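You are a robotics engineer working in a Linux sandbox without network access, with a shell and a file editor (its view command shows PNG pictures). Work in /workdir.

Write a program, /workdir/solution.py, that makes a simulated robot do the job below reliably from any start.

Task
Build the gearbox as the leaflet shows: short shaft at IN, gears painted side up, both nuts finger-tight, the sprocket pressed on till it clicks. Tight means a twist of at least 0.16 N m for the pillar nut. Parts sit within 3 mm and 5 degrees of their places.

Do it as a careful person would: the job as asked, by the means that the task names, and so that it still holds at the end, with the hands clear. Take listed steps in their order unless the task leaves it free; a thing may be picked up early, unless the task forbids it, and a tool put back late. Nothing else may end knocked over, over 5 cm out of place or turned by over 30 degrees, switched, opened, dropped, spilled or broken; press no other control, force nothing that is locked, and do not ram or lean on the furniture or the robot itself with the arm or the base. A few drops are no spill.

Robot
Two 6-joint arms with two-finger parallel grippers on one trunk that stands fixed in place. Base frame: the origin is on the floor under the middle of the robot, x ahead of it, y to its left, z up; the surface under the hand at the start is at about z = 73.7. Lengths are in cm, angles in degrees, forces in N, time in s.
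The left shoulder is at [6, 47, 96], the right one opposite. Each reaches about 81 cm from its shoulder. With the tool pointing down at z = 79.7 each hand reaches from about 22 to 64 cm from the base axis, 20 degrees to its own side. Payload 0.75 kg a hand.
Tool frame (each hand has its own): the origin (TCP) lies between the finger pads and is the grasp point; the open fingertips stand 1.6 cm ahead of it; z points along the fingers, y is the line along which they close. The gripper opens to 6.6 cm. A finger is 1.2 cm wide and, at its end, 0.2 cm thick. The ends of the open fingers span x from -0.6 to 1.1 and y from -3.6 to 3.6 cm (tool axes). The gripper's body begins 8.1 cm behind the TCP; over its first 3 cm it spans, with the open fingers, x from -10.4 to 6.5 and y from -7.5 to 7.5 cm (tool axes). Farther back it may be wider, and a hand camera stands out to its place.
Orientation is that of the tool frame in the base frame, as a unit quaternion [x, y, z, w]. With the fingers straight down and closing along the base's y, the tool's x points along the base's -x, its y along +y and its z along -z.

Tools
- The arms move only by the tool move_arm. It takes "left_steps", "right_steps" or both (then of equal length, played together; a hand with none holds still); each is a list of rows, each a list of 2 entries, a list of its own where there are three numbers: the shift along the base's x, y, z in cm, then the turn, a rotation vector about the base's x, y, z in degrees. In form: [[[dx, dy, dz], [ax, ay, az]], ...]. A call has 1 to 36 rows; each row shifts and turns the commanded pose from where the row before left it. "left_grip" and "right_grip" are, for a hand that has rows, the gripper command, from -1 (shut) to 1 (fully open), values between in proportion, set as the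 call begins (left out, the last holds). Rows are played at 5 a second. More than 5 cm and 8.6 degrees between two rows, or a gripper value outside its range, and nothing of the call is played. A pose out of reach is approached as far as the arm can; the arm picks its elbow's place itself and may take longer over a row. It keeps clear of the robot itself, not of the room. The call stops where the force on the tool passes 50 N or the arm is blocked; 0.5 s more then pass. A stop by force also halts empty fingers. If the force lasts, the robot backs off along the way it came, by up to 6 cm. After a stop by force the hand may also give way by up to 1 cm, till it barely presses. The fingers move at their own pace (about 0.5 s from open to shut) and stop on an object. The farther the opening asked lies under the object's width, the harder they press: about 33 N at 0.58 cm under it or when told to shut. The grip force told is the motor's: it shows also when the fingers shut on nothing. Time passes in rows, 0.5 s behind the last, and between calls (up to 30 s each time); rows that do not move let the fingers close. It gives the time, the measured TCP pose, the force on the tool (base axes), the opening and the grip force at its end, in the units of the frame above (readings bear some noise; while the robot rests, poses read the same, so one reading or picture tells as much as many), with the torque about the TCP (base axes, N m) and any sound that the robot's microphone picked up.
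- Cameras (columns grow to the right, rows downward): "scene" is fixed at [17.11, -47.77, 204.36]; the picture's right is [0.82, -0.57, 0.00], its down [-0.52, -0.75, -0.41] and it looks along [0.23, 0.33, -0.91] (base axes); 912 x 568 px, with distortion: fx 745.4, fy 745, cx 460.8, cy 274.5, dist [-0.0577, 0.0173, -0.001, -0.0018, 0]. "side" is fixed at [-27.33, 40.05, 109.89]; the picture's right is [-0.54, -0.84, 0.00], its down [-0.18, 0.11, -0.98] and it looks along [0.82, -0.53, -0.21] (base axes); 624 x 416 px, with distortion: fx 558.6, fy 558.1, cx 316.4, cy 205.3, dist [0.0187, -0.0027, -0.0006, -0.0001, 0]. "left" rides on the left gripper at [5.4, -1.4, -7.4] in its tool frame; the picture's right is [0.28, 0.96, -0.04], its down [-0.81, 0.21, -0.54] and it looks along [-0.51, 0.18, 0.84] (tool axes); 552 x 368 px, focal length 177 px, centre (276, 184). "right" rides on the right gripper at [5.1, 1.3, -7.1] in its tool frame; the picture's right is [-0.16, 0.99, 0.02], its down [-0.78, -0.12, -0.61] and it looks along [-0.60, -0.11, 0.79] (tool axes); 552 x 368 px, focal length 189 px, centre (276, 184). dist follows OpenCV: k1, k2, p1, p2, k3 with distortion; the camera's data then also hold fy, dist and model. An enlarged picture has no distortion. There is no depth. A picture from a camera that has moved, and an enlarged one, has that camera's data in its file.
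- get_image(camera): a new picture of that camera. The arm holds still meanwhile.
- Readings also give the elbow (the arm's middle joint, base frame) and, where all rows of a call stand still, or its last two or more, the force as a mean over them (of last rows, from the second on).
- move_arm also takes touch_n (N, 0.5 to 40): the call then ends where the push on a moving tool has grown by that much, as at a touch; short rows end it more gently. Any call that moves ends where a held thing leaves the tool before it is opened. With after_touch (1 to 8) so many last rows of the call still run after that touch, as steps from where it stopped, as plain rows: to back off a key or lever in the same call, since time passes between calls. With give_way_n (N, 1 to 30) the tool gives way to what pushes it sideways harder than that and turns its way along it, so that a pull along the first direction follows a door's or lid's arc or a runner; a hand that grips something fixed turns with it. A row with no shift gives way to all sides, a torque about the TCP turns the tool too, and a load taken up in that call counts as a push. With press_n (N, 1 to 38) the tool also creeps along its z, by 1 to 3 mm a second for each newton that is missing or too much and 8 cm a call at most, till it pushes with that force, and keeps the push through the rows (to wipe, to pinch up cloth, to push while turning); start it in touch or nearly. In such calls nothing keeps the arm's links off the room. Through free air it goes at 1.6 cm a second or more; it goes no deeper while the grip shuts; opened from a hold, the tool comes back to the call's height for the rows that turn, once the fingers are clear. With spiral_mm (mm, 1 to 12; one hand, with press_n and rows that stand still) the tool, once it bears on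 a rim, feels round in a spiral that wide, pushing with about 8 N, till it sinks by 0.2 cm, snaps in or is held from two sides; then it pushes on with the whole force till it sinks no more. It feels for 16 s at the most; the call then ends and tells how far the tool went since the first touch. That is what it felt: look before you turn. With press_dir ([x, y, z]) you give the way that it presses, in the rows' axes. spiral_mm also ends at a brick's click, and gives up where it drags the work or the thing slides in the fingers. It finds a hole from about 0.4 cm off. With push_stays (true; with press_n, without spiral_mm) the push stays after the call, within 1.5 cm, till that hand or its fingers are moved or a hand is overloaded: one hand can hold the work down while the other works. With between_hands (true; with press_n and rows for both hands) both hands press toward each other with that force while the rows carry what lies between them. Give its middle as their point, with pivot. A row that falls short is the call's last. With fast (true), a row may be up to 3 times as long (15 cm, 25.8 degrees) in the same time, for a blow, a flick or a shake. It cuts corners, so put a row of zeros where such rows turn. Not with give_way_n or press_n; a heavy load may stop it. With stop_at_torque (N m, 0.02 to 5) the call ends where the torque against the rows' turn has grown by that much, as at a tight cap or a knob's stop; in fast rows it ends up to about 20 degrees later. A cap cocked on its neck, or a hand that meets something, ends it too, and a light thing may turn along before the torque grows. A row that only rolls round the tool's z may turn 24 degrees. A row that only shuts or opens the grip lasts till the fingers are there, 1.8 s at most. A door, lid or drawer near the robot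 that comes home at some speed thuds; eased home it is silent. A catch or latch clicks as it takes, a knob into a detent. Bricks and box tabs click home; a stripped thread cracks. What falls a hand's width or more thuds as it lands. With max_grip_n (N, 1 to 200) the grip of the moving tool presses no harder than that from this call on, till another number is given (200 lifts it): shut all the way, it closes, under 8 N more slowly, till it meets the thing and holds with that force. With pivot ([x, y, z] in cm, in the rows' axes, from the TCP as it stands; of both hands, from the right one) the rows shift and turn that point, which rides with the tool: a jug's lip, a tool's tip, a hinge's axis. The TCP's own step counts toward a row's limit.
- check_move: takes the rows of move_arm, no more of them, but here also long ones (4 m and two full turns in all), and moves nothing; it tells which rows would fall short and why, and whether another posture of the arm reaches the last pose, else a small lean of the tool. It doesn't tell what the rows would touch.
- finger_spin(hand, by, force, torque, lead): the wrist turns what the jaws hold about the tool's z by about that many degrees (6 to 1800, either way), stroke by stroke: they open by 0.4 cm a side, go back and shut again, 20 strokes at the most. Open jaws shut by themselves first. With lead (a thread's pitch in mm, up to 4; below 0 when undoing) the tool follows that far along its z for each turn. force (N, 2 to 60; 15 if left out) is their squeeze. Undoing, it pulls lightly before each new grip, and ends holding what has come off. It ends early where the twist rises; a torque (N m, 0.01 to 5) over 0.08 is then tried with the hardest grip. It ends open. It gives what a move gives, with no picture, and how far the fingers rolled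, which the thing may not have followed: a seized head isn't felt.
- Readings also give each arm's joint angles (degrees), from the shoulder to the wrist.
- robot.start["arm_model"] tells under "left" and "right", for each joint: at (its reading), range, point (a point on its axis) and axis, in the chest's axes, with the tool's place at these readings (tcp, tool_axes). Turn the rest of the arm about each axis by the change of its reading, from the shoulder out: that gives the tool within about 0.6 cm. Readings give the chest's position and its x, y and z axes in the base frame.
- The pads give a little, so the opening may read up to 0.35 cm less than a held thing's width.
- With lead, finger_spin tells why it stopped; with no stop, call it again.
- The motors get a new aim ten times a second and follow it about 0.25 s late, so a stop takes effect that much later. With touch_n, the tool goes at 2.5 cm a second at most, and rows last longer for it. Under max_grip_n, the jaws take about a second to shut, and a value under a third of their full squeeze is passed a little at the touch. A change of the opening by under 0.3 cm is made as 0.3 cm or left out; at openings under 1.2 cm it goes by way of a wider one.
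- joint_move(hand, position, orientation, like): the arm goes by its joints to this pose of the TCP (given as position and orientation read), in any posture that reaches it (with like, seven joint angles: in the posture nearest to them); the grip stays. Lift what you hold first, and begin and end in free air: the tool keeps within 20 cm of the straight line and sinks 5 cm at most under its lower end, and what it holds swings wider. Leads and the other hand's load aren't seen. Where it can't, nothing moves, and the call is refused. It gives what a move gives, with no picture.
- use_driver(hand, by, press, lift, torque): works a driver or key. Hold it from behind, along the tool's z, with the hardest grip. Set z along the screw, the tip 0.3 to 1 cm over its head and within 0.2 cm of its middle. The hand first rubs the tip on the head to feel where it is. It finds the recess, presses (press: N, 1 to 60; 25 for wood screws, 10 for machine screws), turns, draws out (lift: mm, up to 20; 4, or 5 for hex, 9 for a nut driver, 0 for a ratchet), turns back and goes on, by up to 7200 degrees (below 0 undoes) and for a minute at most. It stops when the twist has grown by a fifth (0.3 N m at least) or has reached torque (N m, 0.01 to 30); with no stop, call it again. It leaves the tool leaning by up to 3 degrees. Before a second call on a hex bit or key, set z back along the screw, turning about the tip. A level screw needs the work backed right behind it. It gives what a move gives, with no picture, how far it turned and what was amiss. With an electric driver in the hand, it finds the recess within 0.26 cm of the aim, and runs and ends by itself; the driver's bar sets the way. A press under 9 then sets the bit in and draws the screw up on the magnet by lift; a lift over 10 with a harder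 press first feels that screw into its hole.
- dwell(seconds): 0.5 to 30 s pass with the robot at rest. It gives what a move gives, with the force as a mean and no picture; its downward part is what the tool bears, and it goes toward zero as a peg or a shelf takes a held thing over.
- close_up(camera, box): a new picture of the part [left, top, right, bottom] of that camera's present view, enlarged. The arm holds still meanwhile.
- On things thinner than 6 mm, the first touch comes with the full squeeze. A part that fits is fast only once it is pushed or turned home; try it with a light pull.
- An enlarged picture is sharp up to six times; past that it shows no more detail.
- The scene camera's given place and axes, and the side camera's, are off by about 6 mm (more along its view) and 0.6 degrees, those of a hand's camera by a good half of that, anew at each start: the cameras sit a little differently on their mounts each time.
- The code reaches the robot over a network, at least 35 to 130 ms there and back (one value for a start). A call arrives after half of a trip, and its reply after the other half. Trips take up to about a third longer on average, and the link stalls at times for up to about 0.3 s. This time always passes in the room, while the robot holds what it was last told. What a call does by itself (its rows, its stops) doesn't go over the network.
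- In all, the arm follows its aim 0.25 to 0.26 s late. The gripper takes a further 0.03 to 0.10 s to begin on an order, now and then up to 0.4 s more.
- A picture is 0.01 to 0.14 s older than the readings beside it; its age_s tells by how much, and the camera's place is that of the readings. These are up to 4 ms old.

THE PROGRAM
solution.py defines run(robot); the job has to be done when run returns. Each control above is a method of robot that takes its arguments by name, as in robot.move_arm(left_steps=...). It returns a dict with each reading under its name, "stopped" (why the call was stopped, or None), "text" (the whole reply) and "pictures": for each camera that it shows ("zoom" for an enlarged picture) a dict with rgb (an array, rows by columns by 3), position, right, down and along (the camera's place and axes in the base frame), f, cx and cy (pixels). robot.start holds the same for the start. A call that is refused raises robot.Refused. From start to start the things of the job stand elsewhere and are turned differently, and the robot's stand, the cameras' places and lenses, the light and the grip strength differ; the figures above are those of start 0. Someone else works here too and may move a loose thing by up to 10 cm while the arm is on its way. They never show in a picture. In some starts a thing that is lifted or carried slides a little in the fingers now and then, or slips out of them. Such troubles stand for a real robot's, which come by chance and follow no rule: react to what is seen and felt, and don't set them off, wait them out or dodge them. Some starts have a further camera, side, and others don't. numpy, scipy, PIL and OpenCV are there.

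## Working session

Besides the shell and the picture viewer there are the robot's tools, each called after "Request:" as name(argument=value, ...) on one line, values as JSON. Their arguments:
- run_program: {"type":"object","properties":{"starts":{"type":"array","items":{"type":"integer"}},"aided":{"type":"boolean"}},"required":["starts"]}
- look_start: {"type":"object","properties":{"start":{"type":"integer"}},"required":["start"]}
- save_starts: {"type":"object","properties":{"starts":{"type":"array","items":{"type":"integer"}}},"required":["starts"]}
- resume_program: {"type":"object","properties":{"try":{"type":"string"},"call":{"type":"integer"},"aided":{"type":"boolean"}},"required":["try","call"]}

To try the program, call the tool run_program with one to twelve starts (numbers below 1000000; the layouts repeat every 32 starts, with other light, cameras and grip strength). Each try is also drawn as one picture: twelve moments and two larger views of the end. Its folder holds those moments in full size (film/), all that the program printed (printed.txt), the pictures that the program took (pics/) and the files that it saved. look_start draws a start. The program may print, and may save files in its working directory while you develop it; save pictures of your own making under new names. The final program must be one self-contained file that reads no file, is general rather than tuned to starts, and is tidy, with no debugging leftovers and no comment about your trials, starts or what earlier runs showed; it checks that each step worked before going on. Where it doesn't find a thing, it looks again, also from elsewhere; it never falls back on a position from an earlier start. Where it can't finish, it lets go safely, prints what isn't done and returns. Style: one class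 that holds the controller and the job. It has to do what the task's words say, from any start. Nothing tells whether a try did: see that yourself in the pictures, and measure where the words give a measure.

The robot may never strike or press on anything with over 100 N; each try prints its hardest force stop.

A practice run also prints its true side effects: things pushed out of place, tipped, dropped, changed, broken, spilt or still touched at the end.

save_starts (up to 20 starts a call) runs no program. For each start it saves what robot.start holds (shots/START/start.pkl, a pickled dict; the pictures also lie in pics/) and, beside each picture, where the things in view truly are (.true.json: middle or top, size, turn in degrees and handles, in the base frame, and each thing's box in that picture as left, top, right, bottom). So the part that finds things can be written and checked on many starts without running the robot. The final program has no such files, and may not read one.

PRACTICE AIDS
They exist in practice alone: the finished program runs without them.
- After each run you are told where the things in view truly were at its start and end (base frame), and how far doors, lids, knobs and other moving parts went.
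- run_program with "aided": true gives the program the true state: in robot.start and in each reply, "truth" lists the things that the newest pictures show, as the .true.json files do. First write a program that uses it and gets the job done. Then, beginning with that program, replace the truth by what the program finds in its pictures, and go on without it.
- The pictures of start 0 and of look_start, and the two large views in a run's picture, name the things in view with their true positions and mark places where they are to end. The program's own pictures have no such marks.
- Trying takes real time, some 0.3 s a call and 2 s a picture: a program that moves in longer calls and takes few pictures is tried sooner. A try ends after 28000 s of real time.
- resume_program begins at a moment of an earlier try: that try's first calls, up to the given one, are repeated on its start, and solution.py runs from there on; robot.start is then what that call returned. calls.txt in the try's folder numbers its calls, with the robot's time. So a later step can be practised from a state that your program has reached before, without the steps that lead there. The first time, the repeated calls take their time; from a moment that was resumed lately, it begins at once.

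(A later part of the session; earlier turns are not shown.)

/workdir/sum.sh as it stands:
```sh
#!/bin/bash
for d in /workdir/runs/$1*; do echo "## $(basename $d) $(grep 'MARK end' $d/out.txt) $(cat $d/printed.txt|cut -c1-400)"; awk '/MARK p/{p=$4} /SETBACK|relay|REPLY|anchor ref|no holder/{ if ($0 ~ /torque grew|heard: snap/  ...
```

Request:
run_program(starts=[81,82,83,84,85,86,87,88,89,91,92,93], aided=true)

```text
start 81: the program ran to its end; ended at 1621 s after 975 calls; force stops 0; side effects: gear bearing1 was dropped, not set down; picture: runs/044_start81/film.png
truly, at the start (base frame, cm): short shaft middle [56.3, 34.4, 78.1], turned -84.0 degrees; long shaft middle [56.9, 28.8, 78.9], turned -84.0 degrees; small red gear middle [58.8, -0.4, 74.2], turned -142.0 degrees; large red gear middle [33.6, 6.1, 74.2], turned 167.0 degrees; large yellow gear middle [60.4, 10.7, 74.2], turned -109.0 degrees; small yellow gear middle [44.9, -14.3, 74.2], turned -4.0 degrees; small blue gear middle [61.1, 35.5, 74.2], turned 162.0 degrees; large blue gear middle [43.4, -1.1, 74.2], turned -46.0 degrees; ball bearing middle [50.3, 33.4, 74.1], turned 63.0 degrees; ball bearing middle [48.9, -19.1, 74.1], turned 38.0 degrees; bearing plate middle [40.0, 13.3, 74.1], turned -74.0 degrees; pillar nut middle [36.6, 26.3, 74.2], turned 147.0 degrees; pillar nut middle [49.4, 24.8, 74.2], turned -37.0 degrees; chain sprocket middle [46.0, 30.3, 74.2], turned 51.0 degrees; oil pipe middle [41.3, -28.6, 77.1], turned -84.0 degrees; tappet bucket middle [52.6, -24.9, 74.7], turned -103.0 degrees
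truly, at the end (base frame, cm): short shaft middle [51.5, 14.5, 78.7], turned -88.0 degrees; long shaft middle [52.0, 10.4, 79.5], turned -93.0 degrees; small red gear middle [51.5, 14.5, 77.7], turned -55.0 degrees; large red gear middle [52.0, 10.4, 77.7], turned -138.0 degrees; large yellow gear middle [51.5, 14.5, 79.1], turned -141.0 degrees; small yellow gear middle [52.0, 10.4, 79.1], turned 160.0 degrees; small blue gear middle [51.5, 14.5, 80.5], turned 68.0 degrees; large blue gear middle [52.0, 10.4, 80.5], turned -45.0 degrees; ball bearing middle [52.0, 10.4, 81.8], turned 35.0 degrees; ball bearing middle [37.7, 0.6, 74.9], turned -103.0 degrees; bearing plate middle [51.8, 12.4, 82.4], turned -83.0 degrees; pillar nut middle [50.9, 19.8, 83.7], turned 119.0 degrees; pillar nut middle [52.6, 5.1, 83.7], turned -86.0 degrees; chain sprocket middle [52.0, 10.4, 83.9], turned 77.0 degrees; orange plug lead middle [46.4, 66.2, 73.8]; oil pipe middle [41.3, -28.6, 77.1], turned -84.0 degrees

start 82: the program ran to its end; ended at 1389 s after 901 calls; force stops 0; side effects: none; picture: runs/044_start82/film.png
truly, at the start (base frame, cm): short shaft middle [63.2, 19.5, 78.0], turned -101.0 degrees; long shaft middle [62.2, 14.4, 78.7], turned -101.0 degrees; small red gear middle [36.9, 21.9, 74.3], turned -55.0 degrees; large red gear middle [49.9, 22.2, 74.3], turned 98.0 degrees; large yellow gear middle [39.3, -25.7, 74.3], turned 49.0 degrees; small yellow gear middle [43.1, -14.7, 74.3], turned 161.0 degrees; small blue gear middle [36.2, -9.4, 74.3], turned -85.0 degrees; large blue gear middle [59.2, -11.7, 74.3], turned 102.0 degrees; ball bearing middle [33.5, -18.1, 74.3], turned 144.0 degrees; ball bearing middle [34.2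, 9.4, 74.3], turned -89.0 degrees; bearing plate middle [42.6, 8.1, 74.2], turned -95.0 degrees; pillar nut middle [32.9, 0.9, 74.3], turned 27.0 degrees; pillar nut middle [43.3, 21.8, 74.3], turned 3.0 degrees; chain sprocket middle [46.0, -24.9, 74.4], turned -154.0 degrees; oil pipe middle [29.9, -35.7, 76.8], turned -101.0 degrees; tappet bucket middle [42.2, -32.6, 75.0], turned -101.0 degrees
truly, at the end (base frame, cm): short shaft middle [52.6, 2.1, 78.6], turned -122.0 degrees; long shaft middle [51.9, -1.8, 79.3], turned -117.0 degrees; small red gear middle [52.6, 2.1, 77.6], turned 50.0 degrees; large red gear middle [51.9, -1.8, 77.6], turned 118.0 degrees; large yellow gear middle [52.6, 2.1, 78.9], turned -95.0 degrees; small yellow gear middle [51.9, -1.8, 78.9], turned 105.0 degrees; small blue gear middle [52.7, 2.1, 80.2], turned -140.0 degrees; large blue gear middle [51.9, -1.8, 80.2], turned 127.0 degrees; ball bearing middle [51.9, -1.8, 81.5], turned 79.0 degrees; ball bearing middle [52.6, 2.1, 81.5], turned -35.0 degrees; bearing plate middle [52.3, 0.2, 82.0], turned -101.0 degrees; pillar nut middle [50.9, -6.6, 83.2], turned -176.0 degrees; pillar nut middle [53.6, 6.9, 83.2], turned -128.0 degrees; chain sprocket middle [51.9, -1.8, 83.4], turned 84.0 degrees; oil pipe middle [29.9, -35.7, 76.8], turned -101.0 degrees; tappet bucket middle [33.8, -39.7, 75.0], turned -115.0 degrees

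start 83: the program ran to its end; ended at 1329 s after 821 calls; force stops 0; side effects: none; picture: runs/044_start83/film.png
truly, at the start (base frame, cm): short shaft middle [56.4, 12.3, 77.9], turned -85.0 degrees; long shaft middle [55.9, 17.7, 78.6], turned -85.0 degrees; small red gear middle [50.9, -26.1, 74.1], turned -86.0 degrees; large red gear middle [34.2, -20.1, 74.1], turned 134.0 degrees; large yellow gear middle [36.6, 14.2, 74.1], turned -20.0 degrees; small yellow gear middle [35.3, -13.6, 74.1], turned 54.0 degrees; small blue gear middle [43.6, -9.4, 74.1], turned -161.0 degrees; large blue gear middle [41.3, 4.3, 74.1], turned 112.0 degrees; ball bearing middle [63.5, 24.0, 74.0], turned 97.0 degrees; ball bearing middle [60.3, -12.6, 74.0], turned -109.0 degrees; bearing plate middle [33.0, 0.8, 74.0], turned -68.0 degrees; pillar nut middle [31.1, 12.1, 74.1], turned 130.0 degrees; pillar nut middle [55.1, -27.9, 74.1], turned 78.0 degrees; chain sprocket middle [37.3, -34.3, 74.1], turned -60.0 degrees; oil pipe middle [39.0, -44.7, 76.8], turned -85.0 degrees; tappet bucket middle [42.9, -39.0, 74.8], turned -130.0 degrees
truly, at the end (base frame, cm): short shaft middle [50.5, -2.0, 78.4], turned -79.0 degrees; long shaft middle [50.9, -6.1, 79.2], turned -78.0 degrees; small red gear middle [50.5, -2.0, 77.5], turned -101.0 degrees; large red gear middle [50.9, -6.1, 77.5], turned 79.0 degrees; large yellow gear middle [50.5, -2.0, 78.8], turned 31.0 degrees; small yellow gear middle [50.9, -6.1, 78.8], turned 13.0 degrees; small blue gear middle [50.5, -2.0, 80.2], turned -76.0 degrees; large blue gear middle [50.9, -6.0, 80.2], turned 122.0 degrees; ball bearing middle [50.5, -2.0, 81.6], turned 81.0 degrees; ball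 bearing middle [50.9, -6.1, 81.5], turned -93.0 degrees; bearing plate middle [50.7, -4.1, 82.0], turned -85.0 degrees; pillar nut middle [50.1, 3.1, 83.3], turned 53.0 degrees; pillar nut middle [51.3, -11.2, 83.3], turned 66.0 degrees; chain sprocket middle [50.9, -6.1, 83.5], turned 117.0 degrees; oil pipe middle [39.0, -44.7, 76.8], turned -85.0 degrees; tappet bucket middle [45.3, -46.1, 74.8], turned -70.0 degrees

start 84: the program ran to its end; ended at 1380 s after 798 calls; force stops 0; side effects: none; picture: runs/044_start84/film.png
truly, at the start (base frame, cm): short shaft middle [54.3, 30.8, 78.5], turned -84.0 degrees; long shaft middle [54.9, 25.6, 79.2], turned -84.0 degrees; small red gear middle [57.9, 13.2, 74.8], turned -33.0 degrees; large red gear middle [48.6, -7.4, 74.8], turned 64.0 degrees; large yellow gear middle [39.3, 34.7, 74.8], turned 4.0 degrees; small yellow gear middle [38.4, 27.5, 74.8], turned -25.0 degrees; small blue gear middle [36.4, -1.8, 74.8], turned 26.0 degrees; large blue gear middle [44.0, 28.4, 74.8], turned 146.0 degrees; ball bearing middle [49.3, -15.2, 74.8], turned -89.0 degrees; ball bearing middle [35.0, -25.1, 74.8], turned 112.0 degrees; bearing plate middle [35.2, 9.6, 74.7], turned -7.0 degrees; pillar nut middle [43.5, -14.9, 74.8], turned -29.0 degrees; pillar nut middle [26.7, 26.4, 74.8], turned -66.0 degrees; chain sprocket middle [58.4, -1.8, 74.8], turned 77.0 degrees; oil pipe middle [39.1, -31.9, 77.4], turned -84.0 degrees; tappet bucket middle [53.4, -27.9, 75.5], turned -127.0 degrees
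truly, at the end (base frame, cm): short shaft middle [49.4, 11.0, 79.1], turned -90.0 degrees; long shaft middle [49.9, 7.1, 79.8], turned -90.0 degrees; small red gear middle [49.4, 11.0, 78.1], turned -33.0 degrees; large red gear middle [49.9, 7.1, 78.1], turned 54.0 degrees; large yellow gear middle [49.4, 11.1, 79.4], turned 39.0 degrees; small yellow gear middle [49.9, 7.1, 79.4], turned 65.0 degrees; small blue gear middle [49.4, 11.0, 80.7], turned 41.0 degrees; large blue gear middle [49.9, 7.1, 80.7], turned 171.0 degrees; ball bearing middle [49.4, 11.0, 82.0], turned -25.0 degrees; ball bearing middle [49.9, 7.1, 82.0], turned -62.0 degrees; bearing plate middle [49.6, 9.1, 82.6], turned -84.0 degrees; pillar nut middle [50.4, 2.1, 83.8], turned -55.0 degrees; pillar nut middle [48.9, 16.0, 83.8], turned 21.0 degrees; chain sprocket middle [49.9, 7.1, 84.0], turned 97.0 degrees; camshaft middle [40.2, -51.0, 77.7], turned -84.0 degrees; oil pipe middle [39.1, -31.9, 77.4], turned -84.0 degrees

start 85: the program ran to its end; ended at 2690 s after 965 calls; force stops 0; side effects: none; picture: runs/044_start85/film.png
truly, at the start (base frame, cm): short shaft middle [54.1, 21.3, 77.6], turned -75.0 degrees; long shaft middle [52.7, 26.5, 78.3], turned -75.0 degrees; small red gear middle [30.1, 4.8, 73.8], turned -169.0 degrees; large red gear middle [44.6, 20.5, 73.8], turned 48.0 degrees; large yellow gear middle [53.4, -11.9, 73.8], turned 137.0 degrees; small yellow gear middle [40.3, -14.4, 73.8], turned -86.0 degrees; small blue gear middle [27.0, 19.8, 73.8], turned 15.0 degrees; large blue gear middle [38.9, -7.6, 73.8], turned -72.0 degrees; ball bearing middle [46.1, 26.1, 73.8], turned 153.0 degrees; ball bearing middle [57.7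, 9.3, 73.8], turned 85.0 degrees; bearing plate middle [37.2, 6.7, 73.7], turned -80.0 degrees; pillar nut middle [64.2, -9.8, 73.8], turned 1.0 degrees; pillar nut middle [52.1, -25.3, 73.8], turned 146.0 degrees; chain sprocket middle [64.4, -17.5, 73.9], turned 4.0 degrees; oil pipe middle [46.7, -37.8, 76.4], turned -75.0 degrees; tappet bucket middle [53.2, -31.0, 74.4], turned -87.0 degrees
truly, at the end (base frame, cm): short shaft middle [50.8, 6.1, 78.1], turned -77.0 degrees; long shaft middle [51.8, 2.3, 78.9], turned -64.0 degrees; small red gear middle [50.8, 6.2, 77.2], turned -104.0 degrees; large red gear middle [51.8, 2.3, 77.2], turned 73.0 degrees; large yellow gear middle [50.8, 6.2, 78.5], turned -138.0 degrees; small yellow gear middle [39.1, -15.0, 74.7], turned -61.0 degrees; small blue gear middle [27.0, 19.8, 73.8], turned 15.0 degrees; large blue gear middle [38.9, -7.6, 73.8], turned -72.0 degrees; ball bearing middle [46.1, 26.1, 73.8], turned 153.0 degrees; ball bearing middle [57.7, 9.3, 73.8], turned 85.0 degrees; bearing plate middle [37.2, 6.7, 73.7], turned -80.0 degrees; pillar nut middle [64.2, -9.8, 73.8], turned 1.0 degrees; pillar nut middle [52.1, -25.3, 73.8], turned 146.0 degrees; chain sprocket middle [64.4, -17.5, 73.9], turned 4.0 degrees; oil pipe middle [46.7, -37.8, 76.4], turned -75.0 degrees; orange plug lead middle [40.9, 57.3, 73.5]
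Stopped, as the fingers missed the small yellow gear. Not done: small yellow gear, small blue gear, large blue gear, bearing, bearing, plate, nut, nut, sprocket.

start 86: the program ran to its end; ended at 1721 s after 1065 calls; force stops 0; side effects: none; picture: runs/044_start86/film.png
truly, at the start (base frame, cm): short shaft middle [56.3, 20.7, 79.5], turned -80.0 degrees; long shaft middle [57.3, 15.2, 80.3], turned -80.0 degrees; small red gear middle [42.9, 9.0, 75.6], turned -155.0 degrees; large red gear middle [46.3, 19.5, 75.6], turned -173.0 degrees; large yellow gear middle [47.3, -15.5, 75.6], turned 176.0 degrees; small yellow gear middle [33.5, 15.2, 75.6], turned 146.0 degrees; small blue gear middle [38.1, -31.1, 75.6], turned -65.0 degrees; large blue gear middle [54.3, -30.0, 75.6], turned -154.0 degrees; ball bearing middle [61.1, -13.2, 75.5], turned 92.0 degrees; ball bearing middle [68.0, -27.4, 75.5], turned 171.0 degrees; bearing plate middle [38.1, 2.5, 75.5], turned -78.0 degrees; pillar nut middle [59.0, 4.9, 75.6], turned -57.0 degrees; pillar nut middle [47.0, 14.1, 75.6], turned -31.0 degrees; chain sprocket middle [53.9, -18.3, 75.6], turned -134.0 degrees; oil pipe middle [45.0, -43.0, 78.0], turned -80.0 degrees; tappet bucket middle [49.7, -40.2, 76.1], turned -93.0 degrees
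truly, at the end (base frame, cm): short shaft middle [52.7, 0.6, 80.1], turned -88.0 degrees; long shaft middle [53.4, -3.5, 80.9], turned -73.0 degrees; small red gear middle [52.7, 0.5, 79.0], turned -115.0 degrees; large red gear middle [53.4, -3.6, 79.0], turned -134.0 degrees; large yellow gear middle [52.7, 0.6, 80.4], turned 166.0 degrees; small yellow gear middle [53.4, -3.5, 80.4], turned 154.0 degrees; small blue gear middle [52.7, 0.6, 81.8], turned -166.0 degrees; large blue gear middle [53.4, -3.5, 81.8], turned -165.0 degrees; ball bearing middle [52.7, 0.6, 83.2], turned 52.0 degrees; ball bearing middle [53.4, -3.5, 83.2], turned -160.0 degrees; bearing plate middle [53.1, -1.4, 83.8], turned -80.0 degrees; pillar nut middle [54.3, -8.7, 85.1], turned -86.0 degrees; pillar nut middle [51.8, 5.8, 85.1], turned 60.0 degrees; chain sprocket middle [53.4, -3.5, 85.3], turned -146.0 degrees; oil pipe middle [45.0, -43.0, 78.0], turned -80.0 degrees; orange plug lead middle [44.9, 56.0, 75.2]

start 87: the program ran to its end; ended at 1323 s after 746 calls; force stops 0; side effects: none; picture: runs/044_start87/film.png
truly, at the start (base frame, cm): short shaft middle [55.2, 16.8, 79.2], turned -96.0 degrees; long shaft middle [54.6, 11.3, 79.9], turned -96.0 degrees; small red gear middle [46.3, 11.3, 75.3], turned 76.0 degrees; large red gear middle [42.3, -17.7, 75.3], turned -68.0 degrees; large yellow gear middle [34.3, 17.8, 75.3], turned -127.0 degrees; small yellow gear middle [32.1, -12.8, 75.3], turned -95.0 degrees; small blue gear middle [45.8, -27.6, 75.3], turned -153.0 degrees; large blue gear middle [48.9, -22.5, 75.3], turned -46.0 degrees; ball bearing middle [45.7, 16.5, 75.3], turned 166.0 degrees; ball bearing middle [35.1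, -3.8, 75.3], turned -57.0 degrees; bearing plate middle [28.3, 7.2, 75.2], turned -96.0 degrees; pillar nut middle [28.7, -19.2, 75.3], turned 72.0 degrees; pillar nut middle [37.6, 7.4, 75.3], turned -150.0 degrees; chain sprocket middle [54.6, -15.0, 75.4], turned -129.0 degrees; tappet bucket middle [37.2, -36.6, 75.9], turned -147.0 degrees; oil pipe middle [26.9, -41.4, 77.9], turned -96.0 degrees
truly, at the end (base frame, cm): short shaft middle [46.2, -1.5, 79.7], turned -109.0 degrees; long shaft middle [45.7, -5.6, 80.5], turned -99.0 degrees; small red gear middle [46.2, -1.6, 78.7], turned 71.0 degrees; large red gear middle [45.8, -5.7, 78.7], turned -94.0 degrees; large yellow gear middle [46.2, -1.6, 80.1], turned -77.0 degrees; small yellow gear middle [45.7, -5.7, 80.1], turned -140.0 degrees; small blue gear middle [46.2, -1.5, 81.5], turned 48.0 degrees; large blue gear middle [45.8, -5.7, 81.5], turned -51.0 degrees; ball bearing middle [46.2, -1.5, 82.8], turned -169.0 degrees; ball bearing middle [45.7, -5.6, 82.8], turned -68.0 degrees; bearing plate middle [46.0, -3.6, 83.4], turned -96.0 degrees; pillar nut middle [45.2, -10.8, 84.7], turned 36.0 degrees; pillar nut middle [46.7, 3.6, 84.7], turned -54.0 degrees; chain sprocket middle [45.7, -5.6, 84.8], turned -114.0 degrees; oil pipe middle [26.9, -41.4, 77.9], turned -96.0 degrees; tappet bucket middle [35.2, -47.6, 75.9], turned -59.0 degrees

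start 88: the program ran to its end; ended at 1256 s after 711 calls; force stops 0; side effects: none; picture: runs/044_start88/film.png
truly, at the start (base frame, cm): short shaft middle [44.3, 31.6, 78.1], turned -76.0 degrees; long shaft middle [45.7, 26.5, 78.8], turned -76.0 degrees; small red gear middle [40.6, 23.2, 74.4], turned -162.0 degrees; large red gear middle [53.7, 35.6, 74.4], turned 46.0 degrees; large yellow gear middle [31.2, 21.0, 74.4], turned 22.0 degrees; small yellow gear middle [29.5, -1.5, 74.4], turned -46.0 degrees; small blue gear middle [55.6, -2.5, 74.4], turned 59.0 degrees; large blue gear middle [30.6, 29.6, 74.4], turned -25.0 degrees; ball bearing middle [48.3, -20.0, 74.3], turned -104.0 degrees; ball bearing middle [32.1, -11.8, 74.3], turned 82.0 degrees; bearing plate middle [23.1, 12.5, 74.3], turned 87.0 degrees; pillar nut middle [25.8, 28.3, 74.4], turned 24.0 degrees; pillar nut middle [54.5, -14.2, 74.4], turned -167.0 degrees; chain sprocket middle [49.8, -9.5, 74.4], turned -55.0 degrees; tappet bucket middle [43.5, -25.2, 75.1], turned -101.0 degrees; oil pipe middle [38.1, -32.6, 77.0], turned -76.0 degrees
truly, at the end (base frame, cm): short shaft middle [42.3, 11.3, 78.6], turned -111.0 degrees; long shaft middle [43.3, 7.5, 79.4], turned -69.0 degrees; small red gear middle [42.3, 11.3, 77.7], turned -91.0 degrees; large red gear middle [43.3, 7.5, 77.7], turned 31.0 degrees; large yellow gear middle [42.3, 11.3, 79.0], turned 57.0 degrees; small yellow gear middle [43.3, 7.5, 79.0], turned -5.0 degrees; small blue gear middle [42.3, 11.3, 80.3], turned 90.0 degrees; large blue gear middle [43.3, 7.5, 80.3], turned 46.0 degrees; ball bearing middle [43.3, 7.5, 81.6], turned 31.0 degrees; ball bearing middle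 [42.3, 11.3, 81.6], turned 77.0 degrees; bearing plate middle [42.8, 9.5, 82.2], turned 104.0 degrees; pillar nut middle [41.1, 16.2, 83.4], turned -146.0 degrees; pillar nut middle [44.5, 2.6, 83.4], turned -98.0 degrees; chain sprocket middle [43.3, 7.5, 83.6], turned -70.0 degrees; camshaft middle [41.8, -51.5, 77.4], turned -76.0 degrees; oil pipe middle [38.1, -32.6, 77.0], turned -76.0 degrees

start 89: the program ran to its end; ended at 1509 s after 908 calls; force stops 0; side effects: none; picture: runs/044_start89/film.png
truly, at the start (base frame, cm): short shaft middle [57.7, 25.3, 78.7], turned -90.0 degrees; long shaft middle [57.7, 19.7, 79.5], turned -90.0 degrees; small red gear middle [58.1, -7.9, 74.8], turned 179.0 degrees; large red gear middle [30.6, -16.5, 74.8], turned 23.0 degrees; large yellow gear middle [44.8, -23.8, 74.8], turned -69.0 degrees; small yellow gear middle [51.9, 24.2, 74.8], turned 9.0 degrees; small blue gear middle [37.7, -5.6, 74.8], turned 64.0 degrees; large blue gear middle [42.6, 23.4, 74.8], turned 78.0 degrees; ball bearing middle [49.3, 30.2, 74.8], turned -67.0 degrees; ball bearing middle [47.6, 20.8, 74.8], turned 91.0 degrees; bearing plate middle [33.7, 10.1, 74.7], turned 77.0 degrees; pillar nut middle [33.2, 22.0, 74.8], turned 67.0 degrees; pillar nut middle [51.8, -13.2, 74.8], turned 26.0 degrees; chain sprocket middle [44.9, -14.3, 74.9], turned -57.0 degrees; oil pipe middle [36.2, -35.7, 77.6], turned -90.0 degrees; tappet bucket middle [48.7, -31.2, 75.5], turned -54.0 degrees
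truly, at the end (base frame, cm): short shaft middle [50.9, 6.0, 79.3], turned -104.0 degrees; long shaft middle [50.9, 1.8, 80.1], turned -93.0 degrees; small red gear middle [50.9, 6.0, 78.3], turned -71.0 degrees; large red gear middle [50.9, 1.9, 78.3], turned -45.0 degrees; large yellow gear middle [50.9, 6.1, 79.7], turned 38.0 degrees; small yellow gear middle [50.9, 1.8, 79.7], turned -11.0 degrees; small blue gear middle [50.9, 6.1, 81.1], turned 74.0 degrees; large blue gear middle [50.9, 1.9, 81.1], turned 89.0 degrees; ball bearing middle [50.9, 6.0, 82.5], turned -50.0 degrees; ball bearing middle [50.9, 1.9, 82.5], turned 115.0 degrees; bearing plate middle [50.8, 4.0, 83.0], turned 91.0 degrees; pillar nut middle [50.8, 11.3, 84.3], turned 25.0 degrees; pillar nut middle [50.9, -3.5, 84.3], turned -168.0 degrees; chain sprocket middle [50.9, 1.8, 84.5], turned -67.0 degrees; oil pipe middle [36.2, -35.7, 77.6], turned -90.0 degrees; camshaft middle [35.4, -54.9, 77.6], turned -90.0 degrees

start 91: the program ran to its end; ended at 1271 s after 705 calls; force stops 0; side effects: none; picture: runs/044_start91/film.png
truly, at the start (base frame, cm): short shaft middle [45.3, 31.4, 78.1], turned -77.0 degrees; long shaft middle [46.5, 26.1, 78.9], turned -77.0 degrees; small red gear middle [40.4, 26.8, 74.3], turned 90.0 degrees; large red gear middle [35.8, -17.0, 74.3], turned 12.0 degrees; large yellow gear middle [23.5, 24.5, 74.3], turned -23.0 degrees; small yellow gear middle [34.5, 9.3, 74.3], turned 176.0 degrees; small blue gear middle [51.7, 10.7, 74.3], turned -54.0 degrees; large blue gear middle [45.6, -18.8, 74.3], turned 122.0 degrees; ball bearing middle [42.9, -5.3, 74.2], turned -146.0 degrees; ball bearing middle [28.7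, 0.2, 74.2], turned 143.0 degrees; bearing plate middle [44.1, 38.6, 74.2], turned 164.0 degrees; pillar nut middle [37.2, 23.5, 74.3], turned 99.0 degrees; pillar nut middle [54.4, -5.9, 74.3], turned -163.0 degrees; chain sprocket middle [51.8, -11.9, 74.3], turned 117.0 degrees; oil pipe middle [37.4, -32.8, 76.8], turned -77.0 degrees; tappet bucket middle [39.6, -27.5, 74.8], turned -130.0 degrees
truly, at the end (base frame, cm): short shaft middle [42.7, 11.1, 78.7], turned -111.0 degrees; long shaft middle [43.6, 7.1, 79.4], turned -66.0 degrees; small red gear middle [42.7, 11.1, 77.7], turned 164.0 degrees; large red gear middle [43.7, 7.1, 77.7], turned -59.0 degrees; large yellow gear middle [42.7, 11.1, 79.0], turned 77.0 degrees; small yellow gear middle [43.6, 7.1, 79.0], turned 60.0 degrees; small blue gear middle [42.7, 11.1, 80.4], turned -54.0 degrees; large blue gear middle [43.6, 7.1, 80.4], turned -119.0 degrees; ball bearing middle [43.6, 7.1, 81.7], turned -161.0 degrees; ball bearing middle [42.7, 11.1, 81.7], turned 167.0 degrees; bearing plate middle [43.1, 9.1, 82.3], turned -77.0 degrees; pillar nut middle [41.6, 16.1, 83.5], turned -106.0 degrees; pillar nut middle [44.8, 2.1, 83.5], turned -21.0 degrees; chain sprocket middle [43.6, 7.1, 83.7], turned 104.0 degrees; camshaft middle [40.7, -51.6, 77.0], turned -77.0 degrees; oil pipe middle [37.4, -32.8, 76.8], turned -77.0 degrees

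start 92: the program ran to its end; ended at 1372 s after 759 calls; force stops 0; side effects: none; picture: runs/044_start92/film.png
truly, at the start (base frame, cm): short shaft middle [52.7, 10.0, 78.3], turned -90.0 degrees; long shaft middle [52.7, 15.2, 79.1], turned -90.0 degrees; small red gear middle [40.9, -32.7, 74.7], turned -11.0 degrees; large red gear middle [46.0, 17.8, 74.7], turned 113.0 degrees; large yellow gear middle [37.5, -24.1, 74.7], turned -101.0 degrees; small yellow gear middle [57.0, -17.4, 74.7], turned -71.0 degrees; small blue gear middle [25.8, 16.2, 74.7], turned -163.0 degrees; large blue gear middle [54.2, 1.4, 74.7], turned 144.0 degrees; ball bearing middle [54.8, -30.9, 74.6], turned 87.0 degrees; ball bearing middle [53.9, -9.2, 74.6], turned 136.0 degrees; bearing plate middle [31.0, -0.5, 74.6], turned -67.0 degrees; pillar nut middle [38.4, 11.3, 74.7], turned -17.0 degrees; pillar nut middle [25.6, -32.3, 74.7], turned 139.0 degrees; chain sprocket middle [48.5, -22.8, 74.7], turned 153.0 degrees
truly, at the end (base frame, cm): short shaft middle [45.8, -4.0, 78.9], turned -91.0 degrees; long shaft middle [45.8, -7.9, 79.6], turned -82.0 degrees; small red gear middle [45.7, -4.0, 77.9], turned -121.0 degrees; large red gear middle [45.7, -7.9, 77.9], turned 128.0 degrees; large yellow gear middle [45.8, -4.0, 79.2], turned -146.0 degrees; small yellow gear middle [45.8, -7.9, 79.2], turned -47.0 degrees; small blue gear middle [45.7, -4.0, 80.5], turned -88.0 degrees; large blue gear middle [45.8, -7.9, 80.5], turned 139.0 degrees; ball bearing middle [45.8, -4.0, 81.8], turned -17.0 degrees; ball bearing middle [45.8, -7.9, 81.8], turned 125.0 degrees; bearing plate middle [45.8, -5.9, 82.3], turned -90.0 degrees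; pillar nut middle [45.8, -12.8, 83.5], turned -88.0 degrees; pillar nut middle [45.7, 0.9, 83.5], turned -126.0 degrees; chain sprocket middle [45.8, -7.9, 83.7], turned 139.0 degrees; oil pipe middle [30.9, -45.5, 77.2], turned -90.0 degrees; tappet bucket middle [36.3, -44.3, 75.5], turned -136.0 degrees

start 93: the program ran to its end; ended at 1431 s after 716 calls; force stops 0; side effects: none; picture: runs/044_start93/film.png
truly, at the start (base frame, cm): short shaft middle [52.3, 9.3, 77.4], turned -98.0 degrees; long shaft middle [51.6, 4.0, 78.2], turned -98.0 degrees; small red gear middle [49.3, -25.3, 73.7], turned 170.0 degrees; large red gear middle [41.6, 3.5, 73.7], turned -176.0 degrees; large yellow gear middle [35.7, -38.8, 73.7], turned -99.0 degrees; small yellow gear middle [33.8, -28.4, 73.7], turned 114.0 degrees; small blue gear middle [39.4, -29.3, 73.7], turned 90.0 degrees; large blue gear middle [33.4, -7.3, 73.7], turned -142.0 degrees; ball bearing middle [52.0, -2.2, 73.7], turned 78.0 degrees; ball bearing middle [32.7, 3.5, 73.7], turned 178.0 degrees; bearing plate middle [23.8, -5.0, 73.6], turned -105.0 degrees; pillar nut middle [24.7, 13.6, 73.7], turned 143.0 degrees; pillar nut middle [48.9, -37.1, 73.7], turned -73.0 degrees; chain sprocket middle [34.6, 14.1, 73.8], turned 145.0 degrees; tappet bucket middle [44.2, -47.6, 74.5], turned -146.0 degrees; tappet bucket middle [33.9, -47.5, 74.5], turned -102.0 degrees
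truly, at the end (base frame, cm): short shaft middle [42.8, -8.8, 78.0], turned -101.0 degrees; long shaft middle [42.3, -12.7, 78.8], turned -68.0 degrees; small red gear middle [42.8, -8.8, 77.0], turned 150.0 degrees; large red gear middle [42.3, -12.8, 77.0], turned -101.0 degrees; large yellow gear middle [42.8, -8.8, 78.4], turned -70.0 degrees; small yellow gear middle [42.3, -12.7, 78.4], turned 31.0 degrees; small blue gear middle [42.8, -8.8, 79.7], turned 20.0 degrees; large blue gear middle [42.2, -12.7, 79.7], turned 142.0 degrees; ball bearing middle [42.3, -12.7, 81.0], turned 103.0 degrees; ball bearing middle [42.8, -8.8, 81.0], turned 163.0 degrees; bearing plate middle [42.5, -10.7, 81.5], turned 83.0 degrees; pillar nut middle [43.5, -3.8, 82.8], turned 81.0 degrees; pillar nut middle [41.6, -17.7, 82.8], turned 163.0 degrees; chain sprocket middle [42.3, -12.7, 83.0], turned 166.0 degrees; oil pipe middle [22.5, -48.0, 76.2], turned -98.0 degrees; tappet bucket middle [33.9, -47.5, 74.5], turned -102.0 degrees
```

```bash
cd /workdir && ./sum.sh 044 8 | sed 's/SETBACK //; s/TRUE //' | cut -c1-120
```

```text
## 044_start81 975 p306 MARK end t=1621 
   p2 198 p96 relay small red gear right 40 0 4.9 [34.07 -1.72 73.76]
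   p5 309 p138 relay small yellow gear right 30 0 1.5 [33.85  1.21 73.64]
   p9 474 p196 relay bearing right 24 0 2.4 [33.85  1.21 73.64]
   p9 509 p208 REPLY stopped in row 7 (left hand): the held thing left the tool []
## 044_start82 901 p241 MARK end t=1389 
   p11 544 p200 the fingers missed the nut
## 044_start83 821 p226 MARK end t=1328 
## 044_start84 798 p227 MARK end t=1380 
   p8 299 p140 relay bearing right 24 0 1.0 [31.51  0.73 74.08]
## 044_start85 965 p572 MARK end t=2690 Stopped, as the fingers missed the small yellow gear. Not done: small yellow gea
   p5 235 p119 relay small yellow gear right 30 0 1.1 [31.56  5.36 73.03]
   p5 248 p125 REPLY stopped in row 6 (right hand): the held thing left the tool []
   p5 306 p159 the fingers missed the small yellow gear
   p5 363 p195 the small yellow gear is nowhere to be seen
   p5 422 p229 the fingers missed the small yellow gear
   p5 470 p261 the small yellow gear is not where it was
   p5 517 p293 the small yellow gear is not where it was
   p5 573 p329 the small yellow gear is nowhere to be seen
## 044_start86 1065 p289 MARK end t=1721 
   p2 193 p95 the small red gear is not where it was
   p9 455 p204 relay bearing right 24 0 4.8 [34.62 -7.63 74.68]
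   p12 729 p254 relay nut left 24 0 3.0 [33.1   1.24 74.67]
## 044_start87 746 p229 MARK end t=1323 
## 044_start88 711 p236 MARK end t=1255 
## 044_start89 908 p255 MARK end t=1508 
   p2 137 p78 relay small red gear right 24 0 6.2 [32.41 -5.22 73.92]
   p12 567 p216 relay nut right 24 0 9.9 [32.28  0.78 73.96]
## 044_start91 705 p226 MARK end t=1271 
## 044_start92 759 p266 MARK end t=1372 
   p8 311 p147 the bearing is not where it was
## 044_start93 716 p253 MARK end t=1431 
   p11 529 p208 the fingers missed the nut
   p12 558 p216 relay nut right 30 0 9.2 [25.1   0.59 73.03]
```

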